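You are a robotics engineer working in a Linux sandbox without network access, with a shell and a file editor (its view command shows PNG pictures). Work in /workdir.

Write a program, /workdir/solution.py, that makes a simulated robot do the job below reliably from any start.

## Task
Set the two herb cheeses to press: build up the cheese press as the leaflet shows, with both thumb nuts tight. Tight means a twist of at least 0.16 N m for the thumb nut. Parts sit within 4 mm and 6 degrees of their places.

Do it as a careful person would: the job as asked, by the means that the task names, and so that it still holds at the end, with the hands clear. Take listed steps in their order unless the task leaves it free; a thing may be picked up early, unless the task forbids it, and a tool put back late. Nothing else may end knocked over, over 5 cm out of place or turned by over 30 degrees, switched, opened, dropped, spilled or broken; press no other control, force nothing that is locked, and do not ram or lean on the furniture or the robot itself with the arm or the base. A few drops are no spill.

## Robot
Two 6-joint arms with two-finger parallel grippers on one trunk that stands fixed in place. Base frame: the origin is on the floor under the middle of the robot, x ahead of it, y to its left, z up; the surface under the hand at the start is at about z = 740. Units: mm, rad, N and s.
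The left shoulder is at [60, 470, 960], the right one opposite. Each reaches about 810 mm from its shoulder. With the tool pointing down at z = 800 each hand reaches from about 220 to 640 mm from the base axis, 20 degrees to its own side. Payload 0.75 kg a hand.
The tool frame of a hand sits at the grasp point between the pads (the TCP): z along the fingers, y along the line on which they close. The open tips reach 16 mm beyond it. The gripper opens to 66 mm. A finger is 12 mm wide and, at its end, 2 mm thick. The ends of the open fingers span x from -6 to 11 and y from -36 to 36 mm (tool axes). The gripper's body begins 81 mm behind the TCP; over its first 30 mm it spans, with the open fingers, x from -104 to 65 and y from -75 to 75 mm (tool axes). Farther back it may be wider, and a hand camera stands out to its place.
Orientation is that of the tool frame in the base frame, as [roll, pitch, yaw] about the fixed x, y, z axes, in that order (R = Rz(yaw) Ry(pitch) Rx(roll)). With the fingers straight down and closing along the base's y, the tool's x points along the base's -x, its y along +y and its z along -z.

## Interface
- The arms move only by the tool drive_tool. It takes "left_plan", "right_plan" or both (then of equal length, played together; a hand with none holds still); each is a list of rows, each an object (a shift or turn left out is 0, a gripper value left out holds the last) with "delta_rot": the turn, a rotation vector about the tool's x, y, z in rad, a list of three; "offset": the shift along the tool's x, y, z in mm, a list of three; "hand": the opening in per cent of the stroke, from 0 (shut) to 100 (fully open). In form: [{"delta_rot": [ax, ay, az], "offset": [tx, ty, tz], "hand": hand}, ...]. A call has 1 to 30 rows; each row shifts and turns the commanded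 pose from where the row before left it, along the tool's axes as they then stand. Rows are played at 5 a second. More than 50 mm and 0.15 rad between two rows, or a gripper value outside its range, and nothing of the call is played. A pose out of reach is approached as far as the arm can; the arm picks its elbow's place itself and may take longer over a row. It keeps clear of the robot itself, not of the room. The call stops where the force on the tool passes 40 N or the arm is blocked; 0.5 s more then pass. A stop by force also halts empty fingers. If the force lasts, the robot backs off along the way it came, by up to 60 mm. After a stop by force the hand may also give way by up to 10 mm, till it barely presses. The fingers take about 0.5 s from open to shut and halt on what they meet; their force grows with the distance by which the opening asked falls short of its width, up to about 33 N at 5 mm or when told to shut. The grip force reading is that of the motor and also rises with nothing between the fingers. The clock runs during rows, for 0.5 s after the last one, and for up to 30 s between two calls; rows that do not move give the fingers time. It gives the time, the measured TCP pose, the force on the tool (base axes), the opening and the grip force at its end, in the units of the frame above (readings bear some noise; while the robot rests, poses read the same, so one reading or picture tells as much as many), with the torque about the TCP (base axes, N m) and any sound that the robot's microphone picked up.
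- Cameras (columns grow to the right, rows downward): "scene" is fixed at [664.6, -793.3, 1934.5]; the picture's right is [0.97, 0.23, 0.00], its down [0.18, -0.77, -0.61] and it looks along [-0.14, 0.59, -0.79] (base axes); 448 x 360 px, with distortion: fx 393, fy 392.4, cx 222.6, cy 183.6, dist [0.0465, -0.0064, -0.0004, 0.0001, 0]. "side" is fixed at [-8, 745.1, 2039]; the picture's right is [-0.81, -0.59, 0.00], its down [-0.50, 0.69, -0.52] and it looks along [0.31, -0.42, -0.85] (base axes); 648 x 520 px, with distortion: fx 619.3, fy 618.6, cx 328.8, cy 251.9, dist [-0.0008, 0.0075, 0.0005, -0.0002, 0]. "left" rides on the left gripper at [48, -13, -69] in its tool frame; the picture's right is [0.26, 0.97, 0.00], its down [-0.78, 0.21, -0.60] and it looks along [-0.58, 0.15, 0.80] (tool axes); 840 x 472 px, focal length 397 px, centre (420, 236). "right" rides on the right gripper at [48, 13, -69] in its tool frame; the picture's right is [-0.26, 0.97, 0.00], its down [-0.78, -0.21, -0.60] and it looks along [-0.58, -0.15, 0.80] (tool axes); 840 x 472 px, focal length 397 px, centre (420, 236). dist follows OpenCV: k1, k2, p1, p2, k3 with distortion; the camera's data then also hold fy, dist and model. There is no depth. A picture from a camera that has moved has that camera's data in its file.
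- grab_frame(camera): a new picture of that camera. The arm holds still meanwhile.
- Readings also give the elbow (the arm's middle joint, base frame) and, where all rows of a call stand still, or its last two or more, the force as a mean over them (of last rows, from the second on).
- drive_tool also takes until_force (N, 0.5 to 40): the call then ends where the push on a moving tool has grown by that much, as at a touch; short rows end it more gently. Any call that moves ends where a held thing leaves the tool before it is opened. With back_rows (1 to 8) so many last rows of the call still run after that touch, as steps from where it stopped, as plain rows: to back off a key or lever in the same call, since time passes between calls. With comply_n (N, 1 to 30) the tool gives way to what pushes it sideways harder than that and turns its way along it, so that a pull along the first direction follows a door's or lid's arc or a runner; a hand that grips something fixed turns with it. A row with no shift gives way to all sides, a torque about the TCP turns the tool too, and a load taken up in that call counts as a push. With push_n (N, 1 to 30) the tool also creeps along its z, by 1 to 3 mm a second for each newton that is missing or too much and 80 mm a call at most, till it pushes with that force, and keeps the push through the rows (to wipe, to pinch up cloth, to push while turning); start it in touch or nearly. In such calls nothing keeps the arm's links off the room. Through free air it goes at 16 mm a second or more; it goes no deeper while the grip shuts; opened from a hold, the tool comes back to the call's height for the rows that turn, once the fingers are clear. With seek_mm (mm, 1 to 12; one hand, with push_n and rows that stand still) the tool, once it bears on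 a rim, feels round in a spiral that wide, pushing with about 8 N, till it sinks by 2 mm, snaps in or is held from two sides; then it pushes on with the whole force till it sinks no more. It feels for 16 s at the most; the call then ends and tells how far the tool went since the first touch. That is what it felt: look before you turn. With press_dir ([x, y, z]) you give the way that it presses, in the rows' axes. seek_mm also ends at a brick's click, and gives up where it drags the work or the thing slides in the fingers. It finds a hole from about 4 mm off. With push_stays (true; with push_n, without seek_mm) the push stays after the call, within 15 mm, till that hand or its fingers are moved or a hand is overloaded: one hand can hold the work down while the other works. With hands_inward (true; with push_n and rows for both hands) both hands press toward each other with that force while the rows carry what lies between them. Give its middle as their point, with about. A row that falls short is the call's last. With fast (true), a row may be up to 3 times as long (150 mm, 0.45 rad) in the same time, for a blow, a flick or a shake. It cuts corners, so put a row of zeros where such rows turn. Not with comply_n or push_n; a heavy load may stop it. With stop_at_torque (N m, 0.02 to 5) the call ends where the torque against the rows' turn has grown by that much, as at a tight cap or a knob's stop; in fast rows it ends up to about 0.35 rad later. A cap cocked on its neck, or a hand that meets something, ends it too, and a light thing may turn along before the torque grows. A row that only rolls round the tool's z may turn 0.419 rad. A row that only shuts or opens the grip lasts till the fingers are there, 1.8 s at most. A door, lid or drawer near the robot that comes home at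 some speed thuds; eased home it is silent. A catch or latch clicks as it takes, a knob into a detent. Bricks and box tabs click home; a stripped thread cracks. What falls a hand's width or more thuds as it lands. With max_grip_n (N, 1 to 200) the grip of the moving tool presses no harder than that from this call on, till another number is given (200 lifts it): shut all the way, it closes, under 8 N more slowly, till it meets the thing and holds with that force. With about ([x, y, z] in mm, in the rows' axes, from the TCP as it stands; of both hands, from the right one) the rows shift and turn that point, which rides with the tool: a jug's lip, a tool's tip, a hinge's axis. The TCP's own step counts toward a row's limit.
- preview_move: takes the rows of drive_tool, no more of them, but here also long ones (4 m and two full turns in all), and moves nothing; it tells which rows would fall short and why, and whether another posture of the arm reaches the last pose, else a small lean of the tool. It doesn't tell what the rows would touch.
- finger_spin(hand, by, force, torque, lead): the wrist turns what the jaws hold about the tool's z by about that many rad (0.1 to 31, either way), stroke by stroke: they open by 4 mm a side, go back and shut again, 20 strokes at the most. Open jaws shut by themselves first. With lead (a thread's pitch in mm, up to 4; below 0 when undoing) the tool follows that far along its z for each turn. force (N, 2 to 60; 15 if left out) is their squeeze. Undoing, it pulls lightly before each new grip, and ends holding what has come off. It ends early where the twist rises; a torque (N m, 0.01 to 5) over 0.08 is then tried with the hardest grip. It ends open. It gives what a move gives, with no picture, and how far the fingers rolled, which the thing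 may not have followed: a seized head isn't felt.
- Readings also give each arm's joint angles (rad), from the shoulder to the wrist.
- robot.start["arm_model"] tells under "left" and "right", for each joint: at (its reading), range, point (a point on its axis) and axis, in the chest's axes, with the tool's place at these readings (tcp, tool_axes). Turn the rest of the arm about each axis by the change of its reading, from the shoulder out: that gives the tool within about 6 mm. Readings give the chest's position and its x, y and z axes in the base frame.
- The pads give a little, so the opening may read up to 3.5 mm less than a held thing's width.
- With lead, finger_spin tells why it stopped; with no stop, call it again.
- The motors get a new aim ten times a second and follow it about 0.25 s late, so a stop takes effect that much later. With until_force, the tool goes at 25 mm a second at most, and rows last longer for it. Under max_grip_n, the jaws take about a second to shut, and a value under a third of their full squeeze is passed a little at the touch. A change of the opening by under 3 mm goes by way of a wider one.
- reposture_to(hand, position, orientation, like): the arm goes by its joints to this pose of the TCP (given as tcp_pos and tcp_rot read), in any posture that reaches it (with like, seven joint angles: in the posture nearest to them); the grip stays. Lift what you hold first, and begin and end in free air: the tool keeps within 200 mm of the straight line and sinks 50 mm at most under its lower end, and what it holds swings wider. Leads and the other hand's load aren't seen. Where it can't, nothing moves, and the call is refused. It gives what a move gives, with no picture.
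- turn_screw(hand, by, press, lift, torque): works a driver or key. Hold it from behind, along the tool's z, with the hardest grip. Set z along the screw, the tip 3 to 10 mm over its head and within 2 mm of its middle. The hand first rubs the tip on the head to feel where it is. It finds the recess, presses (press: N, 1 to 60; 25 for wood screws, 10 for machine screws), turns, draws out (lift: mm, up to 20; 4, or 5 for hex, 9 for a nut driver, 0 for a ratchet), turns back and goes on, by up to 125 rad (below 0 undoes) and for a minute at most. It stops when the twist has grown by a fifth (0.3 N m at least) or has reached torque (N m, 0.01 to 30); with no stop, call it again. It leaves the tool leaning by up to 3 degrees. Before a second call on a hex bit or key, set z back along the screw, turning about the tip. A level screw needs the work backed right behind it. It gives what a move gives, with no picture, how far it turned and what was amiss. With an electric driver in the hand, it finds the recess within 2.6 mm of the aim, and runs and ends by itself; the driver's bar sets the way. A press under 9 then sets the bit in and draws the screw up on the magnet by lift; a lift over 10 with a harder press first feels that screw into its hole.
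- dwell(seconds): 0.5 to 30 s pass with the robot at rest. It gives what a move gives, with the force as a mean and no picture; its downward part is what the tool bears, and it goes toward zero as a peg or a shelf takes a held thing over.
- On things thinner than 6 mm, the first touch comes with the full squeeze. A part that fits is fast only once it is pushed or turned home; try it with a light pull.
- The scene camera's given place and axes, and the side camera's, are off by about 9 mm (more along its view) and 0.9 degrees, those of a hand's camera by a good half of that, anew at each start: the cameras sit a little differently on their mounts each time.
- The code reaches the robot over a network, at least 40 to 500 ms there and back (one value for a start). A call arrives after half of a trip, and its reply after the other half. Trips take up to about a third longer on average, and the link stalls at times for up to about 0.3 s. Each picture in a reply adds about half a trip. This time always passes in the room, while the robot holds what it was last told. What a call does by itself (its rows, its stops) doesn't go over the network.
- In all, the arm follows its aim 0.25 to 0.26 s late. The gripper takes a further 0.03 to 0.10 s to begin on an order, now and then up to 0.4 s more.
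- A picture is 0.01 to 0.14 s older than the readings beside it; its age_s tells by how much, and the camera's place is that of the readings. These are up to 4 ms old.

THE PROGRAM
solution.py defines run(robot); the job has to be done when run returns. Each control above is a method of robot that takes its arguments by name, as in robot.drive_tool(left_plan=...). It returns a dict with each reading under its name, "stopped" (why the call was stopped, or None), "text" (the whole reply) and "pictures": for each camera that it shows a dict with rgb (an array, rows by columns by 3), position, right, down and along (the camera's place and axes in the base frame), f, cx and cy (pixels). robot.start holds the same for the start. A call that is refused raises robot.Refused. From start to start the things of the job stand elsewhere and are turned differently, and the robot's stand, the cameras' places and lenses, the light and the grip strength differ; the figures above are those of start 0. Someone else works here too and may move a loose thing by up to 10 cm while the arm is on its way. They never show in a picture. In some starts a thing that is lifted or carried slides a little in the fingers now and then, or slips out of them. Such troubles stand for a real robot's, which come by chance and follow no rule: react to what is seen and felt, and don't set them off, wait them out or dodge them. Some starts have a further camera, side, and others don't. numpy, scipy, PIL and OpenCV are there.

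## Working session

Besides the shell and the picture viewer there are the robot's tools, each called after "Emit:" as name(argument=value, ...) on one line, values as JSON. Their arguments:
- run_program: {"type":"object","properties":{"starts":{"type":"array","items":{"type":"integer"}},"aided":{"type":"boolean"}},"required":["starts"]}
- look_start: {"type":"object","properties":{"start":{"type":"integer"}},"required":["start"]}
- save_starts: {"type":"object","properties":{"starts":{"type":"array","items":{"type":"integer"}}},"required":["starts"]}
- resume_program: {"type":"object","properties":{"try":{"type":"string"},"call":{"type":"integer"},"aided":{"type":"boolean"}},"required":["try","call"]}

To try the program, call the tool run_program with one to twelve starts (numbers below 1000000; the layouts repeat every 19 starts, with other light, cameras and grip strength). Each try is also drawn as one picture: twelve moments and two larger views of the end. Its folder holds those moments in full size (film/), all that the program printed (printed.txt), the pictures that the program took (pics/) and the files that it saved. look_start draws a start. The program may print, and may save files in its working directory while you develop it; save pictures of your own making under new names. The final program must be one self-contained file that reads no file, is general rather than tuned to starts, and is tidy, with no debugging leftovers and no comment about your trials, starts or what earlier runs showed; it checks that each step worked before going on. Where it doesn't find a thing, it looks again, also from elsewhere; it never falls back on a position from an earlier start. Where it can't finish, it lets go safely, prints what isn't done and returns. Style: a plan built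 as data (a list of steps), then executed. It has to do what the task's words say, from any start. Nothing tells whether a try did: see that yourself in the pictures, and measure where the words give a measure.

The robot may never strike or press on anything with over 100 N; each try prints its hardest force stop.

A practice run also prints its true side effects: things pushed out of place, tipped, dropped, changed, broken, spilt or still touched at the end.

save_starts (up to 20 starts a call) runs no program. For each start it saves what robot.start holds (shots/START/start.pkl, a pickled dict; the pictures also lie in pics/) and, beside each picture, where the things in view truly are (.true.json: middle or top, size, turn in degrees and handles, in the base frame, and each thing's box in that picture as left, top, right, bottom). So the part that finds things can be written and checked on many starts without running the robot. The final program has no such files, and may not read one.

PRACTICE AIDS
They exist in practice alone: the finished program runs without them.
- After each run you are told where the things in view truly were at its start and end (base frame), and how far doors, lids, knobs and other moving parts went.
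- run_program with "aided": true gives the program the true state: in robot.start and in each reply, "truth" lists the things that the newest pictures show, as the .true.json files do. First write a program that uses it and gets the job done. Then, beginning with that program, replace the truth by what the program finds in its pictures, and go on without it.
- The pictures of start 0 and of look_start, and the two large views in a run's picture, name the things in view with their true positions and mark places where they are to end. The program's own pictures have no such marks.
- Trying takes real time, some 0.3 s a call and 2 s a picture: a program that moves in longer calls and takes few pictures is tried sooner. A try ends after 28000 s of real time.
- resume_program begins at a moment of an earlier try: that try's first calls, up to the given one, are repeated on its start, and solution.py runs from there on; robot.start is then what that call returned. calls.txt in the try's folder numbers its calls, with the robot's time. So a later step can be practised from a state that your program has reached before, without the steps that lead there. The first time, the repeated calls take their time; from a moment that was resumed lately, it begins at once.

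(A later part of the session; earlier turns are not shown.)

```bash
cd /workdir/dev; cat src/e_planning.py
```

```text
# ---------------------------------------------------------------------------- room to move

CELL, MAP_CORNER, MAP_SHAPE = 2.0, np.array([0.0, -900.0]), (480, 900)
FINGERTIP = np.array([3.0, 0.0, 13.0])  # the point that the fingertips pinch
HAND_PIECES = [corners((-24, 22), (-75, 75), (-81, -111)), corners((20, 65), (-32, 32), (-58, -95)),
               corners((-104, -20), (-24, 24), (-98, -135)), corners((-40, 45), (-50, 50), (-111, -225))]


def skin(points, spacing):
    """Points all over the convex hull of the given ones."""
    faces = []
    for a, b, c in points[ConvexHull(points).simplices]:
        count = int(max(norm(b - a), norm(c - a), norm(c - b)) / spacing) + 1
        i, j = np.triu_indices(count + 1)
        faces.append(a + np.outer(i, b - a) / count + np.outer(count - j, c - a) / count)
    faces = np.vstack(faces)
    return np.vstack([points, faces[np.unique(np.rint(faces / spacing), axis=0, return_index=True)[1]]])


@functools.lru_cache(None)
def hand_skin(opening):
    return np.vstack([skin(piece, 4) for piece in finger_pieces(opening)] + [skin(piece, 7) for piece in HAND_PIECES])


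def forearm_skin(arm, pose):
    """Points on the underside of the forearm when the tool has this pose."""
    elbow, wrist = (at[:3, 3] for at in joint_frames(arm.side, arm.joints_for(pose))[2:4])
    across = np.outer(np.linspace(-45, 45, 12), unit(cross(wrist - elbow, UP))) - 45 * UP
    return (np.linspace(elbow, wrist, 36)[:, None] + across).reshape(-1, 3)


def cells_of(points):
    cells = np.rint((points[..., :2] - MAP_CORNER) / CELL).astype(np.int32)
    return np.clip(cells, 0, np.subtract(MAP_SHAPE, 1))


def disc(radius):
    return cv2.getStructuringElement(cv2.MORPH_ELLIPSE, (2 * round(radius / CELL) + 1,) * 2)


class Clutter:
    """Where the bare table has been seen, and where something that is no part, such as the leaflet."""
    SPOTS = corners(*(corner + CELL * np.arange(0, size, 2) for corner, size in zip(MAP_CORNER, MAP_SHAPE)), (TABLE,))

    def __init__(self):
        self.bare, self.foreign = np.zeros((2, len(self.SPOTS)), bool)

    def add(self, world, camera, picture):
        labels, free = world.unexplained(camera, picture, world.things)
        local = apply(inv(camera), self.SPOTS)
        near = np.flatnonzero((local[:, 2] > 30) & (norm(local, axis=1) < 900))
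        pixels = pixels_of(local[near])
        self.bare[near] |= lookup(labels, pixels) == LABEL["table"]
        self.foreign[near] |= lookup(free & (labels != LABEL["unseen"]), pixels)
        unknown = np.flatnonzero(self.foreign & ~self.bare)
        for thing in world.things:
            if thing.parent is None and thing.seen():
                spots = unknown[norm(self.SPOTS[unknown] - thing.pose()[:3, 3], axis=1) < thing.prisms[0].radius + 30]
                self.foreign[spots] = thing.prisms[0].distance(apply(inv(thing.pose()), self.SPOTS[spots])) > 15

    def as_map(self, flags):
        return flags.reshape(MAP_SHAPE[0] // 2, -1).repeat(2, 0).repeat(2, 1).astype(np.uint8)

    def heights(self):
        """A small unknown patch counts as a stray part, a large one as the leaflet, which leans back."""
        unknown = cv2.morphologyEx(self.as_map(self.foreign & ~self.bare), cv2.MORPH_OPEN, disc(8))
        unknown[:cells_of(WORK_AREA[0] + 40)[0]] = unknown[:, self.as_map(self.bare).sum(0) * CELL < 200] = 0
        _, patches, stats, _ = cv2.connectedComponentsWithStats(unknown)
        large = stats[:, cv2.CC_STAT_AREA] * CELL ** 2 > 9000
        slope = np.minimum(20 + 2.6 * CELL * np.cumsum(unknown, 0), 270)
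        heights = (unknown * np.where(large[patches], slope, 50)).astype(np.float32)
        heights[:cells_of(WORK_AREA[0] - 10)[0]] = 110  # the slab that carries the arms
        return heights


class Terrain:
    """The height of everything on the table, grown by several margins."""
    MARGINS = (2, 4, 6, 10, 16, 24)

    def __init__(self, things, heights):
        for thing in things:
            pose = thing.pose()
            for prism in thing.prisms:
                layer, outline = np.zeros_like(heights), apply(pose, prism.vertices)
                cv2.fillConvexPoly(layer, cv2.convexHull(cells_of(outline)[:, ::-1].copy()), outline[:, 2].max() - TABLE)
                if prism.cavity and tilt_of(pose) < 10 * DEG:
                    floor = apply(pose, prism.cavity.rim + UP * prism.cavity.low)
                    cv2.fillPoly(layer, [cells_of(floor)[:, ::-1].copy()], floor[:, 2].max() - TABLE)
                np.maximum(heights, layer, out=heights)
        self.taken = heights > 0
        self.grown = np.stack([TABLE + cv2.dilate(np.where(self.taken, heights + margin, np.float32(-3)), disc(margin))
                               for margin in self.MARGINS], -1)

    def shortfalls(self, points):
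        """For each margin, how far the points would have to rise to keep it."""
        rows, columns = cells_of(points).T
        return (self.grown[rows, columns] - points[:, 2:]).max(0)

    def clearance(self, points):
        return max((margin for margin, lack in zip(self.MARGINS, self.shortfalls(points)) if lack <= 0), default=0)


# ---------------------------------------------------------------------------- choosing grasps and ways

LONGEST_REACH = 600.0  # from the shoulder to the wrist
JOINT_RANGES = np.array([[-2.0, -1.5, 0.3, -2.6, 0.15, -2.95], [2.0, 1.205, 2.8, 2.6, 2.1, 2.95]])
TILTS = np.array([0, 12, -12, 22, -22, 31, -31, 38, -38, 44, -44, 49, -49, 54]) * DEG

# A grip: the pinched point in the part's frame, the heading at which the jaws close across it,
# the width between the jaws, and a cost.
Grip = namedtuple("Grip", "point heading width cost", defaults=(0,))
GRIPS = {
    "tray": [Grip((0, 43.5, 10), heading, 3) for heading in (0, np.pi)]
    + [Grip((83.5, 0, 10), heading, 3, 6) for heading in (-np.pi / 2, np.pi / 2)],
    "grid": [Grip((0, 0, height), heading, width, cost + extra) for height, cost in ((19, 0), (26, 3))
             for heading, width, extra in ((np.pi / 2, 8, 0), (0, 30, 3))],
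    "mould": [Grip((0, 0, 39), 0, 60), Grip((0, 0, 48), 0, 60, 3)],
    "cheese": [Grip((0, 0, 33), 0, 51), Grip((0, 0, 38), 0, 51, 3)],
    "follower": [Grip((0, 0, 23), 0, 26), Grip((0, 0, 31), 0, 26, 3)],
    "bar": [Grip((along, 0, 6), 0, 32, (along / 20) ** 2) for along in (0, -20, 20, -40, 40, -60, 60)],
    "spring": [Grip((0, 0, 14), 0, 17.4), Grip((0, 0, 25), 0, 17.4, 3)],
    "washer": [Grip((0, 0, 0), 0, 24)],
    "nut": [Grip((0, 0, 10), 0, 31)],
}
# Turns in degrees by which the hand may come askew to a far part, which yields as the jaws shut.
SQUARE = (0, 0, 0)
SLANTS = {"grid": [(0, 0, turn) for turn in (-20, -10, 10, 20)], "bar": [(turn, 0, 0) for turn in (-16, -9, 9, 16)]}

PICK_HOVER = 55.0
STROKE_STEP = 7.5 * DEG
KNOB, PAD = np.array([0, 0, 12.0]), np.array([1.5, 0, 12])  # the points of nut and tool that meet for turning

Way = namedtuple("Way", "arm grip tilt")
# A hold at some pose: the turn that is applied to the symmetric part, and the hand's slant.
Hold = namedtuple("Hold", "cost turn slant")
# A transfer: the tool's pose on the part before and after the jaws shut, and the part's pose at the end.
Transfer = namedtuple("Transfer", "cost arm grip slant approach grasp goal")


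def pointing(heading, tilt):
    """The tool's turn with its fingers down, tilted towards the heading; its camera is at the rear."""
    return spin(heading) @ frame(turn=(0, np.pi - tilt, 0))


@functools.lru_cache(None)
def grasp_of(grip, tilt, slant=SQUARE):
    """The tool's pose in the part's frame, with the fingertips just above the part's underside at least."""
    grasp = frame(grip.point, np.radians(slant)) @ pointing(grip.heading, tilt) @ frame(-FINGERTIP)
    lowest = apply(grasp, np.vstack(finger_pieces(grip.width)))[:, 2].min()
    return rise(max(0.0, (0.0 if slant[0] else 1.2) - lowest)) @ grasp


def gape(width):
    """The opening with which the fingers come down around a part and leave it."""
    return min(66, round(width) + 12)


@functools.lru_cache(None)
def symmetries(kind):
    count = KINDS[kind].turns or 24
    return np.array([spin(2 * np.pi * number / count) for number in range(count)])


def roomy_gape(width, pose, terrain):
    """As wide an opening as the things around leave room for; a hand that leans to one jaw keeps it narrow."""
    wider = [min(66, gape(width) + more) for more in (16, 8) if abs(pose[2, 1]) < 0.1]
    return next((opening for opening in wider if terrain.clearance(apply(pose, hand_skin(opening))) >= 6), gape(width))


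def within_reach(arm, pose, extra=-2):
    """The pose, drawn in towards the shoulder as far as need be."""
    wrist = arm.wrist(pose)
    excess = norm(wrist[:2]) - np.sqrt(max((LONGEST_REACH + extra) ** 2 - wrist[2] ** 2, 0))
    return frame(-max(excess, 0) * unit(wrist * (1, 1, 0))) @ pose


def strain(arm, poses):
    """How awkward these poses are for the arm; infinite where they are out of its range."""
    joints = arm.joints_for(poses)
    stretch = norm(arm.wrist(poses), axis=-1)
    allowed = ((joints > JOINT_RANGES[0]) & (joints < JOINT_RANGES[1])).all(-1) & (stretch < LONGEST_REACH)
    near_limits = np.maximum([(stretch - 560) / 18, (joints[..., 1] - 1.1) / 0.04, (0.4 - joints[..., 4]) / 0.1], 0)
    return np.where(allowed, (near_limits ** 2).sum(0) + joints ** 2 @ (0, 0, 0, 2, 0, 0.05), np.inf)


def crowding(arm, pose, opening, terrain):
    """How close the arm comes to things at this pose and on its way down to it; infinite if it touches."""
    points = apply(pose, hand_skin(opening))
    clearance = min(terrain.clearance(points), points[hand_skin(opening)[:, 2] < -30, 2].min() - TABLE - 4)
    if clearance >= 2:
        clearance = min(clearance, 0.6 * terrain.clearance(forearm_skin(arm, pose)))
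    for lifted in (rise(height) @ pose for height in (70, 130, 190)):
        if clearance >= 2 and norm(arm.wrist(lifted)) > LONGEST_REACH:
            clearance = min(clearance, terrain.clearance(apply(within_reach(arm, lifted), hand_skin(opening))))
    return 16 / clearance if clearance >= 2 else np.inf


def ways_for(arms, kind):
    return [Way(*way) for way in itertools.product(arms, GRIPS[kind], TILTS)]


def easiest(arm, tools, hover, opening, terrain, costs=0):
    """The cost and the number of the easiest of some tool poses, each reached from above."""
    strains = costs + strain(arm, np.vstack([tools, rise(hover) @ tools])).reshape(2, -1).max(0)
    best = (np.inf, 0)
    for number in np.argsort(strains):
        if strains[number] + 1 >= best[0]:
            break
        best = min(best, (strains[number] + crowding(arm, tools[number], opening, terrain), number))
    return best


def holds(ways, kind, pose, hover, terrain, slants=()):
    """The easiest hold for each way in which a part can be held at this pose."""
    rim = KINDS[kind].prisms[0].rim + 4 * UP
    choices = list(itertools.product(symmetries(kind), [SQUARE] + [
        slant for slant in slants if terrain.clearance(apply(pose @ spin(slant[2] * DEG), rim))]))
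    found = {}
    for way in ways:
        tools = np.array([pose @ turn @ grasp_of(way.grip, way.tilt, slant) for turn, slant in choices])
        cost, number = easiest(way.arm, tools, hover, gape(way.grip.width), terrain,
                               norm([slant for _, slant in choices], axis=1) * 0.8)
        if cost < np.inf:
            found[way] = Hold(cost, *choices[number])
    return found


def drawbacks(way):
    """The cost of a way to hold a part: of the grip, of the tilt, and of having it on the camera's blind side."""
    aside = inv(grasp_of(way.grip, way.tilt))[1, 3] * np.sign(MOUNTS[way.arm.side][1, 3])
    return way.grip.cost + (way.tilt / (20 * DEG)) ** 2 + 5 * (aside > 20)


def transfer_between(starts, ends, goal):
    """The easiest transfer, given the holds at its start and at its end; None if they share no way."""
    transfers = [Transfer(start.cost + ends[way].cost + drawbacks(way), way.arm, way.grip,
                          start.slant, start.turn @ grasp_of(way.grip, way.tilt, start.slant),
                          start.turn @ grasp_of(way.grip, way.tilt), goal @ ends[way].turn @ inv(start.turn))
                 for way, start in starts.items() if way in ends]
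    return min(transfers, key=lambda transfer: transfer.cost, default=None)


def longest_stroke(arms, pose, terrain):
    """The arm that can turn a nut at this pose the farthest in one go, and the tool's poses on the nut."""
    count, strokes = round(2 * np.pi / STROKE_STEP), []
    for arm, tilt in itertools.product(arms, TILTS):
        grasps = np.array([frame(KNOB) @ pointing(-number * STROKE_STEP, tilt) @ frame(-PAD) for number in range(count)])
        tools = pose @ grasps
        usable = np.isfinite(strain(arm, tools)) & np.isfinite(strain(arm, rise(-12) @ tools))
        usable &= np.r_[abs(np.diff(arm.joints_for(tools), axis=0)).max(1) < 0.5, True]
        for number in np.flatnonzero(usable):
            usable[number] = crowding(arm, rise(-12) @ tools[number], 50, terrain) < 3
        order = np.roll(np.arange(count), -usable.argmin())
        run = max(np.split(order, np.flatnonzero(~usable[order])), key=len)[1:]
        strokes.append((len(run) * np.cos(tilt) ** 2, len(strokes), arm, grasps[run]))
    return max(strokes)[2:]


def free_places(kind, terrain, clutter, near):
    """Poses in which a part can stand clear of everything else, the nearest to a point first."""
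    room = cv2.morphologyEx(clutter.as_map(clutter.bare), cv2.MORPH_CLOSE, disc(30)) & ~terrain.taken
    room = cv2.distanceTransform(room, cv2.DIST_L2, 5) * CELL
    footprint = np.vstack([KINDS[kind].prisms[0].rim * share for share in (1, 0.5, 0)])
    places = []
    for spot, heading in itertools.product(corners(np.arange(260, 640, 30), np.arange(-600, 601, 30), (TABLE,)),
                                           np.arange(6) * np.pi / 6 if KINDS[kind].turns else [0]):
        pose = frame(spot, (0, 0, heading))
        space = room[tuple(cells_of(apply(pose, footprint)).T)].min()
        if space > 14:
            places.append((norm(spot[:2] - near[:2]) - 4 * min(space, 45), len(places), pose))
    return [pose for _, _, pose in sorted(places)]


def vantages(arms, spot, distance, terrain, last=None):
    """Arms and tool poses from which the hand camera sees a spot, each from another side than the last."""
    options = []
    for arm, heading, tilt in itertools.product(arms, np.arange(16) * np.pi / 8, np.radians([-25, -10, 5, 20, 35])):
        camera = pointing(heading, tilt) @ arm.mount
        ray = unit(rays_of(camera, np.array([[CENTRE[0], 125]]))[0])
        pose = frame(spot - distance * ray - camera[:3, 3]) @ pointing(heading, tilt)
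        cost = strain(arm, pose) + (np.arccos(-ray[2]) / (25 * DEG)) ** 2
        if cost < 12 and terrain.clearance(np.vstack([apply(pose, hand_skin(66)), forearm_skin(arm, pose)])) > 20:
            options.append([cost, arm, pose])
    pose = last and last.pose()
    while options:
        for option in options if last else ():
            option[0] += 3 * (option[1] is not last) + 8 * max(0, option[2][:3, 1] @ pose[:3, 1])
        _, last, pose = options.pop(int(np.argmin([option[0] for option in options])))
        yield last, pose


def route(arm, goal, terrain, load):
    """Tool poses that lead to the goal: straight up, across as low as is safe, and straight down.
    The load is a set of points that ride with the tool."""
    start, end = arm.joints, arm.joints_for(goal)
    count = 2 + int(max(abs(end - start) / (0.05, 0.06, 0.08, 0.12, 0.1, 0.13)))
    poses = [arm.pose_at(joints) for joints in np.linspace(start, end, count)]
    body = np.vstack([hand_skin(66), hand_skin(20), load])

    def lifted(pose, level):
        return within_reach(arm, rise(level - pose[2, 3]) @ pose)

    levels = np.array([pose[2, 3] for pose in poses])
    for _ in range(3):
        for number, pose in enumerate(lifted(*pair) for pair in zip(poses, levels)):
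            points = np.vstack([apply(pose, body), forearm_skin(arm, pose)])
            levels[number] += max(0, terrain.shortfalls(points)[-1] + 12, TABLE + 90 - points[:, 2].min())
        levels = np.minimum(np.maximum.accumulate(levels), np.maximum.accumulate(levels[::-1])[::-1])
        levels = np.maximum(levels, np.maximum(np.r_[levels[1:], 0], np.r_[0, levels[:-1]]) - 10)

    def leg(pose, level):
        return [lifted(pose, height) for height in np.linspace(pose[2, 3], level, 2 + int(abs(level - pose[2, 3]) / 30))]

    across = [lifted(*pair) for pair in zip(poses, levels)]
    return leg(poses[0], levels[0]) + across[:1] + across + across[-1:] + leg(goal, levels[-1])[:0:-1] + [goal]
```

```bash
cd /workdir/dev; cat src/f_arm.py; cat wrap.py main_sol.py use.sh build.py
```

```text
# ---------------------------------------------------------------------------- driving an arm

FRICTION = np.array([5, 11, 5.5, 8, 2.5, 5]) / 1000  # how far a turning joint trails its aim
TOUCH = 4.0  # N of upward force, beyond that in free air, that tell of a contact


class Arm(Chain):
    """An arm on the robot. `aim` is the commanded posture; the soft joints trail it."""
    PLAY = np.array([1, 0, 0, 0, 0, 1], bool)  # joints that trail by friction alone, without a load

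    def __init__(self, robot, side):
        super().__init__(side)
        self.robot, self.parked, self.adrift = robot, False, True
        self.sag = self.free_lag = self.droop = np.zeros(6)
        self.transfer = None
        self.read(robot.start)
        self.aim = self.joints_at_look = self.joints

    def read(self, reply):
        turn = Rotation.from_euler("xyz", reply[f"{self.side}_tcp_rot"]).as_rotvec()
        self.joints = backward(self.side, frame(reply[f"{self.side}_tcp_pos"], turn))
        self.opening = reply[f"{self.side}_opening"]
        self.twist = reply[f"{self.side}_ft_torque"][2]
        self.posture = list(reply[f"{self.side}_joint angles"])
        self.force = np.array(reply[f"{self.side}_ft_force"])

    def send(self, rows, **options):
        """Play rows, and tell whether they ended at the torque that was asked for."""
        for first in range(0, len(rows), 30):
            reply = self.robot.drive_tool(**{f"{self.side}_plan": rows[first:first + 30]}, **options)
            self.read(reply)
            if reply["stopped"] or "out of reach" in reply["text"]:
                self.aim, self.adrift = self.joints, True
                if "torque grew" in str(reply["stopped"]):
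                    return True
                raise Setback(f"the {self.side} arm stopped short ({reply['stopped'] or 'out of reach'})")
        return False

    def rows_to(self, aims, pace=40.0, swing=0.145):
        """The rows that take the aim through these postures."""
        rows = []
        for aim in aims:
            aim = np.maximum(aim, (-9, -9, 0.3, -9, -9, -9))
            step = inv(forward(self.side, self.aim)) @ forward(self.side, aim)
            turn = turn_of(step)
            count = 1 + int(max(norm(step[:3, 3]) / pace, norm(turn) / swing))
            rows += [{"offset": (frame(turn=-turn * done / count)[:3, :3] @ step[:3, 3] / count).tolist(),
                      "delta_rot": (turn / count).tolist()} for done in range(count)]
            self.aim = aim
        return rows

    def anchor(self):
        """Rows only shift the aim, which drifts and is reset by stops; this sets it outright, in free air."""
        pose = forward(self.side, self.aim)
        self.read(self.robot.reposture_to(hand=self.side, position=pose[:3, 3].tolist(),
                                          orientation=Rotation.from_matrix(pose[:3, :3]).as_euler("xyz").tolist(),
                                          like=self.posture))
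        self.adrift = False

    def follow(self, poses, opening=None):
        rows = self.rows_to([self.joints_for(pose) + self.sag for pose in poses])
        self.send(rows + ([] if opening is None else [jaws(opening)]))

    def learn_sag(self):
        self.sag = self.sag + np.where(self.PLAY, 0, 0.3 * (self.aim - self.joints - self.sag))

    def open_to(self, opening):
        self.send([jaws(opening), {}])

    def shut(self, force):
        self.send([jaws(0), {}], max_grip_n=force)

    def grips(self, width):
        return max(width - 4.5, 0.8) < self.opening < width + 4.5

    def nudge(self, motion):
        """A short move of the aim. A joint that is stuck in its play gets the push that frees it."""
        aim = self.joints_for(motion @ self.pose_at(self.aim))
        sense = np.sign(aim - self.aim) * (self.PLAY & (abs(aim - self.aim) > 0.0007))
        self.send(self.rows_to([aim + sense * np.maximum(0, 0.004 - sense * (self.aim - self.joints))], pace=12))

    def steer(self, goal, point, step, band):
        """Go down by a step, and correct what is more than the band off the goal's line. Smaller
        errors are left alone, since every correction sets the joints' friction off anew."""
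        pose, axes = self.pose(), spin(self.joints[0])[:3, :3]
        gap, turn = (apply(goal, point) - apply(pose, point)) @ axes, turn_of(goal @ inv(pose)) @ axes
        shift = axes @ (gap * (abs(gap) > band) * (0.8, 1, 0)) - step * UP
        self.nudge(frame(shift) @ about(apply(pose, point), axes @ (0.7 * turn * (abs(turn) > 0.008))))

    def lower(self, goal, probes, gate, slack, beyond=0.0, feel=False):
        """Go straight down to the goal, or beyond it, till something is met; return how far above it
        the tool ends. At the gate's height, first get the probes (points that ride with the tool)
        within slack of their line. With feel, try to jiggle past what is met."""
        free, lined_up, met = [], False, np.inf
        for _ in range(60):
            gaps = apply(self.pose(), probes) - apply(goal, probes)
            height, astray = gaps[:, 2].mean(), norm(gaps[:, :2], axis=1).max()
            trace("lower", height=height, astray=astray, force=self.force)  #dbg
            if not lined_up:
                free.append(np.clip(self.force[2], -0.3, 2))
                self.free_lag = self.aim - self.joints
                if height < gate + 1.5:
                    lined_up, slack = astray < slack or height < gate - 2.5, slack * 1.1
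            if height < 0.6 - beyond:
                break
            if self.force[2] - np.median(free) > TOUCH:
                if not feel or height < 2.5 or height > met - 1.5:
                    break
                met = height
                self.jiggle()
                continue
            if lined_up:
                step = min(np.clip(0.6 * min(height, gate - 4 - height), 3.5, 12), height + beyond + 0.5)
            else:
                step = np.clip(0.6 * (height - gate), 1.5, 30)
            self.steer(goal, probes.mean(0), step, 0.5 if not lined_up else 1 if height > gate - 9 else 2)
        return height

    def jiggle(self):
        """Bear down lightly and rock the wrist's joints, so that a part slips off an edge that it has caught on."""
        relaxed = self.joints + np.where(self.PLAY, 0, self.free_lag)
        middle = self.joints_for(rise(-3) @ self.pose_at(relaxed))
        rolls, pitches = np.array([(1, 0), (-1, 0), (0, 1), (0, -1), (1, 1), (-1, -1), (1, -1), (-1, 1), (0, 0)]).T
        roll = 0.019 / max(np.sin(middle[4]), 0.5)
        rocks = np.outer(rolls, (0, 0, 0, roll, 0, -roll * np.cos(middle[4]))) + np.outer(pitches, (0, 0, 0, 0, 0.013, 0))
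        self.send(self.rows_to(middle + np.repeat(rocks, 2, 0)))
        trace("jiggle", force=self.force)  #dbg

    def relax(self):
        """Take back the push with which the tool bears on something."""
        self.send(self.rows_to([self.joints + np.where(self.PLAY, 0, self.free_lag)]))

    def lift(self, height):
        """Go straight up after going down, allowing for the joints' friction to reverse."""
        was, lag = self.pose(), np.where(self.PLAY, 0, self.free_lag)
        wanted = [self.joints_for(within_reach(self, rise(part) @ was, 2)) for part in np.linspace(0, height, 5)[1:]]
        lag = lag + 2 * FRICTION * (0, 1, 1, 0, 1, 0) * np.tanh((wanted[1] - self.joints) / 0.008)
        self.send(self.rows_to([joints + lag for joints in wanted]))
        trace("lift", moved=(self.pose() - was)[:3, 3] @ spin(self.joints[0])[:3, :3], flip=1e3 * (self.aim - self.joints - self.free_lag), way=1e3 * (wanted[1] - self.joints_for(was)))  #dbg

    def learn_droop(self):
        """After going down: the joints' lag without the part that is due to friction."""
        came = np.tanh((self.joints - self.joints_for(rise(12) @ self.pose())) / 0.004)
        self.droop = np.where(self.PLAY, 0, self.aim - self.joints - FRICTION * came)

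    def sweep(self, poses, swing=0.145, **options):
        """Follow a smooth path closely, leading each joint by its friction."""
        wanted = np.array([self.joints_for(pose) for pose in poses])
        leads = FRICTION * np.tanh(np.diff(wanted, axis=0) / 0.004)
        return self.send(self.rows_to(wanted[1:] + self.droop + leads, swing=swing), **options)

    def sweep_to(self, poses):
        """Follow a path with open fingers, and bring the pads to within a few millimetres of its end."""
        self.sweep(poses)
        for _ in range(4):
            if norm(apply(self.pose(), PAD) - apply(poses[-1], PAD)) < 2.8:
                return
            lack = 0.7 * (self.joints_for(poses[-1]) - self.joints)
            self.droop = self.droop + 0.7 * lack
            self.send(self.rows_to([self.aim + lack]))
        raise Setback(f"the {self.side} hand does not settle around the nut")

    def wring(self, centre, enough):
        """Turn clockwise by small steps till the twist reads enough or the pads slip off; return the reading."""
        start = apply(self.pose(), PAD)
        for _ in range(14):
            self.nudge(about(centre, -2 * DEG * UP))
            trace("wring", twist=self.twist, slid=apply(self.pose(), PAD) - start)  #dbg
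            if self.twist > enough or norm(apply(self.pose(), PAD) - start) > 4:
                break
        return self.twist

    def picture(self):
        picture = Picture(self.robot.grab_frame(camera=self.side)["pictures"][self.side]["rgb"],
                          self.joints, self.opening, self.tint)
        self.tint = picture.tint
        return picture


def jaws(opening):
    """A row that only sets the gripper."""
    return {"hand": float(np.clip(opening / 0.66, 0, 100))}
# development wrapper: counts calls, saves checkpoints and overlays, prints traces
import os,sys,pickle,time,traceback
os.environ['OMP_NUM_THREADS']='1'
import numpy as np,cv2
import sol
from dbg import overlay
BUDGET=1700;MAXT=4200
class Proxy:
    def __init__(s,robot,n=0): s.__dict__.update(robot=robot,n=n,start=robot.start,Refused=robot.Refused,last=robot.start,limit=n+BUDGET,t0=time.time(),truth=None,gauge=np.zeros(3))
    def __getattr__(s,k):
        f=getattr(s.robot,k)
        def g(**kw):
            if s.n>s.limit or time.time()>s.t0+MAXT: raise KeyboardInterrupt('budget')
            s.n+=1;r=f(**kw)
            if 't' in r: s.last=r
            if k=='grab_frame': s.truth=r.get('truth')
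            if k=='grab_frame': cv2.imwrite('raw_%04d.png'%s.n,r['pictures'][kw['camera']]['rgb'][...,::-1],[16,1])
            if r.get('stopped'): trace('STOPPED',why=r['stopped'][:90])
            for l in r.get('text','').split('\n'):
                if 'sound' in l or 'heard' in l: trace('SOUND',l=l[:100])
            return r
        return g
P=None;LOG=None;SHOWN=0
QUIET={'lower','turn','hover','held'}
def fmt(v):
    if isinstance(v,(float,np.floating)): return '%.2f'%v
    if isinstance(v,np.ndarray): return '['+' '.join('%.2f'%x for x in v.ravel())+']'
    if isinstance(v,tuple): return '('+' '.join(fmt(x) for x in v)+')'
    return str(v)
def trace(tag,**kw):
    line='%d %s '%(P.n,tag)+' '.join('%s=%s'%(k,fmt(v)) for k,v in kw.items())
    LOG.write(line+'\n');LOG.flush()
    if tag not in QUIET and VERBOSE: print(line)
def dump(job,name):
    for a in job.arms: a.robot=None
    pickle.dump((P.n,job),open(name,'wb'))
    for a in job.arms: a.robot=P
def middle(t):
    V=np.vstack([p.vertices for p in t.prisms]);m=(V.min(0)+V.max(0))/2
    return sol.apply(t.pose(),m)
def truth(job,arm):
    T=P.truth if isinstance(P.truth,list) else P.truth['things']
    pickle.dump(T,open('tr_%04d.pkl'%P.n,'wb'))
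    def near(t):
        c=[x for x in T if x['name'].split()[-1]==t.kind]
        return min(c,key=lambda x:np.linalg.norm(x['centre']-middle(t))) if c else None
    b=job.parts['base'];tb=near(b)
    if tb: P.gauge=tb['centre']-middle(b)
    t=job.held_by(arm);x=t and near(t)
    if x:
        yaw=(x['yaw']-np.degrees(sol.bearing(t.pose()[:2,0]))+90)%180-90 if sol.KINDS[t.kind].turns else 0
        trace('truth',kind=t.kind,err=x['centre']-middle(t)-P.gauge,yaw=float(yaw),tilt=(float(x.get('tilt',0)),float(np.degrees(sol.tilt_of(t.pose())))),inhand=sol.apply(np.linalg.inv(arm.pose()),x['centre']-P.gauge),base=bool(tb))
def show(job,arm,pic):
    global SHOWN
    SHOWN+=1
    try:
        if P.truth and job.parts: truth(job,arm)
    except Exception: traceback.print_exc(file=LOG)
    cv2.imwrite('ov_%04d_%03d.jpg'%(P.n,SHOWN),overlay(job.world,arm,pic),[1,85])
def before_look(job,arm,pic,widest):
    c,job.clutter=job.clutter,None
    job.dbg=(arm.side,pic.joints,pic.opening,pic.tint,widest)
    dump(job,'look_%04d.pkl'%P.n);job.clutter=c
def checkpoint(job,todo):
    dump(job,'ck_%04d.pkl'%P.n);trace('step',name=todo[0].title if todo else 'end',t=P.last['t'],cpu=time.process_time(),wall=time.time()-P.t0)
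VERBOSE=False;JOB=None
def setup(robot,ck=None):
    global P,LOG
    LOG=open('trace.txt','w')
    n,old=pickle.load(open(ck,'rb')) if ck else (0,None)
    P=Proxy(robot,n)
    def resume(job,todo):
        global JOB
        JOB=job=old or job
        if old:
            for a in job.arms: a.robot=P;a.droop=np.zeros(6)
            for t in job.world.things: t.prisms=sol.KINDS[t.kind].prisms
            todo=[s for s in todo[1:] if s.title.replace('fit the ','') not in job.parts]
        return job,todo
    sol.trace,sol.show,sol.checkpoint,sol.before_look,sol.resume=trace,show,checkpoint,before_look,resume
    return P
import sys
sys.path.insert(0,'/workdir/dev')
import wrap,sol,traceback
RESUME=None
def run(robot):
    P=wrap.setup(robot,RESUME)
    try: sol.run(P)
    except BaseException:
        traceback.print_exc(file=sys.stdout);wrap.dump(wrap.JOB,'fail.pkl')
#!/bin/bash
# use.sh [run call] : build, and set the checkpoint from which solution.py resumes
cd /workdir/dev; python build.py
if [ -n "$1" ]; then d=$(ls -d /workdir/runs/$1*|head -1); sed "s#^RESUME=None#RESUME='$d/ck_$(printf %04d $2).pkl'#" main_sol.py > ../solution.py; else cp main_sol.py ../solution.py; fi
python -c "import sol"
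import glob,re,sys
src=''.join(open(f).read() for f in sorted(glob.glob('/workdir/dev/src/*.py')))
open('/workdir/dev/sol.py','w').write(src)
```

```bash
cd /workdir/dev; sed -n 1,290p src/g_job.py
```

```text
# ---------------------------------------------------------------------------- the job

# Views of the table from an arm: its swing towards the middle, the tool's distance from the shoulder
# and its height, and the hand's turn and tilt in degrees.
VIEWS = [(-8, 290, 1080, 0, -15), (14, 290, 1080, 0, -15), (36, 290, 1080, 0, -15), (58, 330, 1080, 0, -15),
         (40, 400, 1010, 0, 15), (20, 450, 1020, 75, 0), (35, 430, 1020, -85, 10), (5, 400, 1010, 0, 15)]
PARKED = (-10, 260, 1040, 0, 0)

# How far a part may be from where it is thought to be, as shifts and turns.
YIELDED = np.array([0.1, 0.1, 0.1, 0.4 * DEG, 0.2 * DEG, 0.3 * DEG])  # for each degree of the hand's slant
SEATED = np.array([1, 1, 0.8, 0.5 * DEG, 0.5 * DEG, 1 * DEG])
AMISS = np.array([4, 4, 5, 5 * DEG, 5 * DEG, 3 * DEG])
JOSTLED = np.array([0.6, 0.6, 0, 0, 0, 0.3 * DEG])

TIPS = corners((3,), (-30, 30), (16,))
PITCH, NUT_HOME, NUT_GAPE = 1.25, 171.0, 50
TIGHT = 0.16 + 0.07  # N m beyond the free-running twist: what is asked, and a margin for the reading
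ATTEMPTS = 8
DETOUR = 5.0  # the cost of setting a part down on its way


def view_pose(arm, swing, distance, height, turn, tilt):
    inward = 1 if arm.side == "right" else -1
    spot = SHOULDERS[arm.side] * (1, 1, 0) + apply(spin(inward * swing * DEG), (distance, 0, height))
    return frame(spot) @ pointing(inward * (swing + turn) * DEG, tilt * DEG)


def turned_like(kind, pose, model):
    """Of the poses in which a part looks the same, the one whose heading is nearest to the model's."""
    angle = bearing((inv(pose) @ model)[:2, 0])
    return pose @ spin(np.pi * round(angle / np.pi) if KINDS[kind].turns else angle)


def in_place(thing, seat, leeway=3.5):
    error = inv(turned_like(thing.kind, seat, thing.pose())) @ thing.pose()
    return norm(error[:2, 3]) < 3.5 and error[2, 3] < leeway and norm(turn_of(error)) < 8 * DEG


class Job:
    def __init__(self, robot):
        self.arms = [Arm(robot, side) for side in SHOULDERS]
        self.world, self.clutter = World(self.arms), Clutter()
        self.parts = {}

    # ------------------------------------------------------------------------ moving and looking

    def terrain(self, *without, besides=()):
        if not self.parts:
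            return Terrain([], np.full(MAP_SHAPE, ROD_TOP, np.float32))
        things = [thing for thing in self.world.things if thing not in without and thing.parent not in self.arms]
        return Terrain([*things, *besides], self.clutter.heights())

    def held_by(self, arm):
        return next((thing for thing in self.world.things if thing.parent is arm), None)

    def travel(self, arm, goal, opening=None):
        """Move one arm to a pose, with the other one out of the way."""
        for other in self.arms:
            if other is not arm and not other.parked:
                self.park(other)
        self.move(arm, goal, opening)

    def move(self, arm, goal, opening=None):
        thing = self.held_by(arm)
        load = np.zeros((0, 3)) if thing is None else apply(
            thing.local, np.vstack([skin(prism.vertices, 12) for prism in thing.prisms]))
        arm.parked = False
        if arm.adrift:
            arm.follow([within_reach(arm, rise(50) @ arm.pose())])
            arm.anchor()
        arm.follow(route(arm, goal, self.terrain(), load), opening)
        arm.learn_sag()

    def park(self, arm):
        self.move(arm, view_pose(arm, *PARKED))
        arm.parked = True

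    def look(self, arm, widest=12, looseness=0):
        picture = arm.picture()
        picture.mask_fingers(arm.mount)
        before_look(self, arm, picture, widest)  #dbg
        if looseness:
            self.world.follow_slide(arm, picture, self.held_by(arm), looseness)
        self.world.observe(arm, picture, widest)
        self.clutter.add(self.world, arm.camera(), picture)
        show(self, arm, picture)  #dbg
        return arm, picture

    def inspect(self, spot, distance, count, last=None):
        """Look at a spot from several sides, other than that from which an arm has looked last."""
        views = []
        for arm, pose in itertools.islice(vantages(self.arms, spot, distance, self.terrain(), last), count):
            self.travel(arm, pose, 66)
            views.append(self.look(arm))
        return views

    def survey(self):
        """Look over the table with both hands, calibrate the arms and find the parts."""
        self.parts.clear()
        self.world.forget()
        views = []
        for arm in self.arms:
            for view in VIEWS:
                self.travel(arm, view_pose(arm, *view), 66)
                views.append((arm, arm.picture()))
            pictures = [picture for _, picture in views[-len(VIEWS):]]
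            arm.mount = find_mount(pictures, MOUNTS[arm.side])
            for picture in pictures:
                picture.mask_fingers(arm.mount)
        postures = [arm.joints for arm in self.arms]
        align_roughly(views)
        for arm, picture in reversed(views):
            self.world.observe(arm, picture)
        self.world.covariance *= 9
        for arm, picture in views:
            self.world.observe(arm, picture)
            self.clutter.add(self.world, arm.camera(), picture)
            show(self, arm, picture)  #dbg
        for arm, joints in zip(self.arms, postures):
            arm.joints = joints
        if not self.world.loose("base"):
            raise Setback("the press's base was not found")
        base = self.parts["base"] = self.world.loose("base")[0]
        base.pinned = True
        self.inspect(base.pose()[:3, 3] + 40 * UP, 320, 3)
        return True

    def press_seen(self):
        """Whether the last picture agrees with where the press is thought to stand."""
        sighting = pooled([part.sighting for part in self.parts.values()])
        return sighting.share < 0.15 or sighting.sharp > 0.33

    def find_press(self):
        """Look at the press from above, and enter it anew if it has been moved."""
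        base = self.parts["base"]
        for arm, pose in itertools.islice(vantages(self.arms, base.pose()[:3, 3], 430, self.terrain()), 5):
            self.travel(arm, pose, 66)
            self.world.doubt(base, 4 * JOSTLED)
            _, picture = self.look(arm, 26)
            if base.seen() and self.press_seen():
                return
            unexplained = self.world.unexplained(arm.camera(), picture, [])
            for _, found, kind in self.world.discover(arm.camera(), *unexplained):
                if kind == "base":
                    for other in self.world.things[:]:
                        if other.parent is None and not other.pinned and base.prisms[0].distance(
                                apply(inv(found), other.pose()[:3, 3])) < 5:
                            self.world.drop(other)
                    self.world.put(base, turned_like(kind, found, base.pose()), ON_TABLE)
                    self.world.fit(arm, picture, 26)
        raise Setback("the press was not found again")

    def to_fit(self, kind):
        return KINDS[kind].count - sum(part.kind == kind for part in self.parts.values())

    def search(self, kind, near=None):
        """Look about till all parts of a kind are accounted for, first where one was seen last."""
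        views = [(arm, view_pose(arm, *view)) for arm in self.arms for view in VIEWS]
        if near is not None:
            views = [*itertools.islice(vantages(self.arms, near, 360, self.terrain()), 4), *views]
        for arm, pose in views:
            if len(self.world.loose(kind)) >= self.to_fit(kind):
                break
            self.travel(arm, pose, 66)
            self.look(arm)

    def lose(self, thing):
        """Strike a part off and look for it."""
        near = thing.pose()[:3, 3]
        if thing in self.world.things:
            self.world.drop(thing)
        self.search(thing.kind, np.r_[near[:2], TABLE])

    # ------------------------------------------------------------------------ picking and placing

    def relay(self, thing, starts, ends, goal, terrain):
        """The cost of the easiest way to the goal by way of a place on the table, and its first transfer."""
        relays = []
        for place in free_places(thing.kind, terrain, self.clutter, goal[:3, 3]) if starts and ends else ():
            first = transfer_between(starts, holds(starts, thing.kind, place, PICK_HOVER, terrain), place)
            second = first and transfer_between(holds(ends, thing.kind, place, PICK_HOVER, terrain), ends, goal)
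            if second:
                relays.append((first.cost + second.cost + DETOUR, first))
            if len(relays) == 8:
                break
        return min(relays, key=lambda relay: relay[0], default=(np.inf, None))

    def plan(self, kind, goal, hover):
        """How to take the next part, which one, and whether it goes straight to the goal."""
        if not self.world.loose(kind):
            self.search(kind)
        things = self.world.loose(kind)[:self.to_fit(kind)]
        if not things:
            raise Setback(f"no {kind} was found")
        ways, plans = ways_for(self.arms, kind), []
        ends = holds(ways, kind, goal, hover, self.terrain(things[0]))
        for thing in things:
            terrain = self.terrain(thing)
            starts = holds(ways, kind, thing.pose(), PICK_HOVER, terrain, SLANTS.get(kind, ()))
            self.dbg = ends, starts  #dbg
            transfer = transfer_between({way: hold for way, hold in starts.items() if not hold.slant[0]}, ends, goal)
            plans.append((transfer.cost if transfer else np.inf, transfer, thing, True))
            if min(plan[0] for plan in plans) > 3 * DETOUR:
                plans.append((*self.relay(thing, starts, ends, goal, terrain), thing, False))
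        cost, *plan = min(plans, key=lambda plan: plan[0])
        if cost == np.inf:
            self.inspect(things[0].pose()[:3, 3], 330, 2)
            raise Setback(f"no arm can bring the {kind} to its place")
        return plan

    def confirm(self, arm, thing):
        """Look whether a loose part is still where it was."""
        before = thing.pose()
        self.world.doubt(thing, (2, 2, 0, 0, 0, 1 * DEG))
        self.look(arm, 26)
        trace("hover", sighting=thing.sighting, moved=(thing.pose() - before)[:3, 3])  #dbg
        if not (thing in self.world.things and thing.seen()):
            self.lose(thing)
            raise Setback(f"the {thing.kind} is not where it was")
        if norm((thing.pose() - before)[:3, 3]) > 10:
            raise Setback(f"the {thing.kind} has been moved")

    def take(self, thing, transfer):
        arm, grip, planned = transfer.arm, transfer.grip, thing.pose()
        tips = TIPS * (1, grip.width / 60, 1)
        gate = max(prism.high for prism in thing.prisms) - apply(transfer.approach, tips)[:, 2].min() + 6

        def target():
            return turned_like(thing.kind, thing.pose(), planned) @ transfer.approach

        self.travel(arm, rise(PICK_HOVER) @ target(), 66)
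        arm.anchor()
        self.confirm(arm, thing)
        arm.open_to(roomy_gape(grip.width, target(), self.terrain(thing)))
        arm.lower(rise(gate + 4) @ target(), tips, 0, 2)
        self.confirm(arm, thing)
        short = arm.lower(target(), tips, gate, 1, 1.5 if transfer.slant[0] else 0)
        trace("down", short=short)  #dbg
        if short < 3:
            arm.shut(12 if thing.kind == "cheese" else 200)
            trace("shut", opening=arm.opening)  #dbg
            if arm.grips(grip.width):
                aside = apply(inv(arm.pose()) @ target(), FINGERTIP)[1]
                held = frame(-aside * arm.pose()[:3, 1]) @ target() @ inv(transfer.grasp)
                self.world.put(thing, held, IN_FINGERS * 0.3 + YIELDED * norm(transfer.slant), arm, FINGERTIP)
                arm.transfer = transfer
                return arm.lift(25)
        arm.open_to(gape(grip.width))
        arm.lift(40)
        self.lose(thing)
        raise Setback(f"the fingers missed the {thing.kind}")

    def check_hold(self, arm, thing, looseness):
        """Look at the part in the fingers, which may have slid."""
        if not arm.grips(arm.transfer.grip.width):
            raise Setback(f"the {thing.kind} has left the fingers")
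        self.look(arm, 36, looseness)
        trace("held", sighting=thing.sighting, at=thing.local[:3, 3], axis=thing.local[:3, 2],  #dbg
              press=pooled([part.sighting for part in self.parts.values()]))  #dbg

    def stance(self, arm, thing, pose, hover, model):
        """The easiest pose of the tool that gives the held part this pose, preferably like the model; or None."""
        tools = pose @ symmetries(thing.kind) @ inv(thing.local)
        cost, number = easiest(arm, tools, hover, gape(arm.transfer.grip.width), self.terrain(),
                               3 * norm((tools - model)[:, :3, :3], axis=(1, 2)))
        return tools[number] if cost < np.inf else None

    def bring(self, arm, thing, seat, model, entry, slack, beyond):
        """Lower the held part into its seat, a function that gives its pose as it is known at the time.
        The tool keeps the heading of the model pose."""
        def tool_pose():
            return turned_like(thing.kind, seat(), model @ thing.local) @ inv(thing.local)

        leeway = np.clip(0.45 * entry, 3.5, 6)
        for _ in range(4):
            self.travel(arm, rise(entry + 35) @ tool_pose())
            self.check_hold(arm, thing, 1)
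            if norm(turn_of(inv(model) @ tool_pose())) > 8 * DEG:
                model = self.stance(arm, thing, seat(), entry + 35, model)
                if model is None:
                    raise Setback(f"the {thing.kind} has turned too far in the fingers")
                continue
            if not self.press_seen():
                raise Setback("the press is not where it was")
            probes = apply(thing.local, thing.prisms[0].rim[::8] * 0.85)
            arm.lower(rise(entry + 9) @ tool_pose(), probes, 0, 2)
            self.check_hold(arm, thing, 0.3)
            short = arm.lower(tool_pose(), probes, entry + 5, slack, beyond, feel=True)
```

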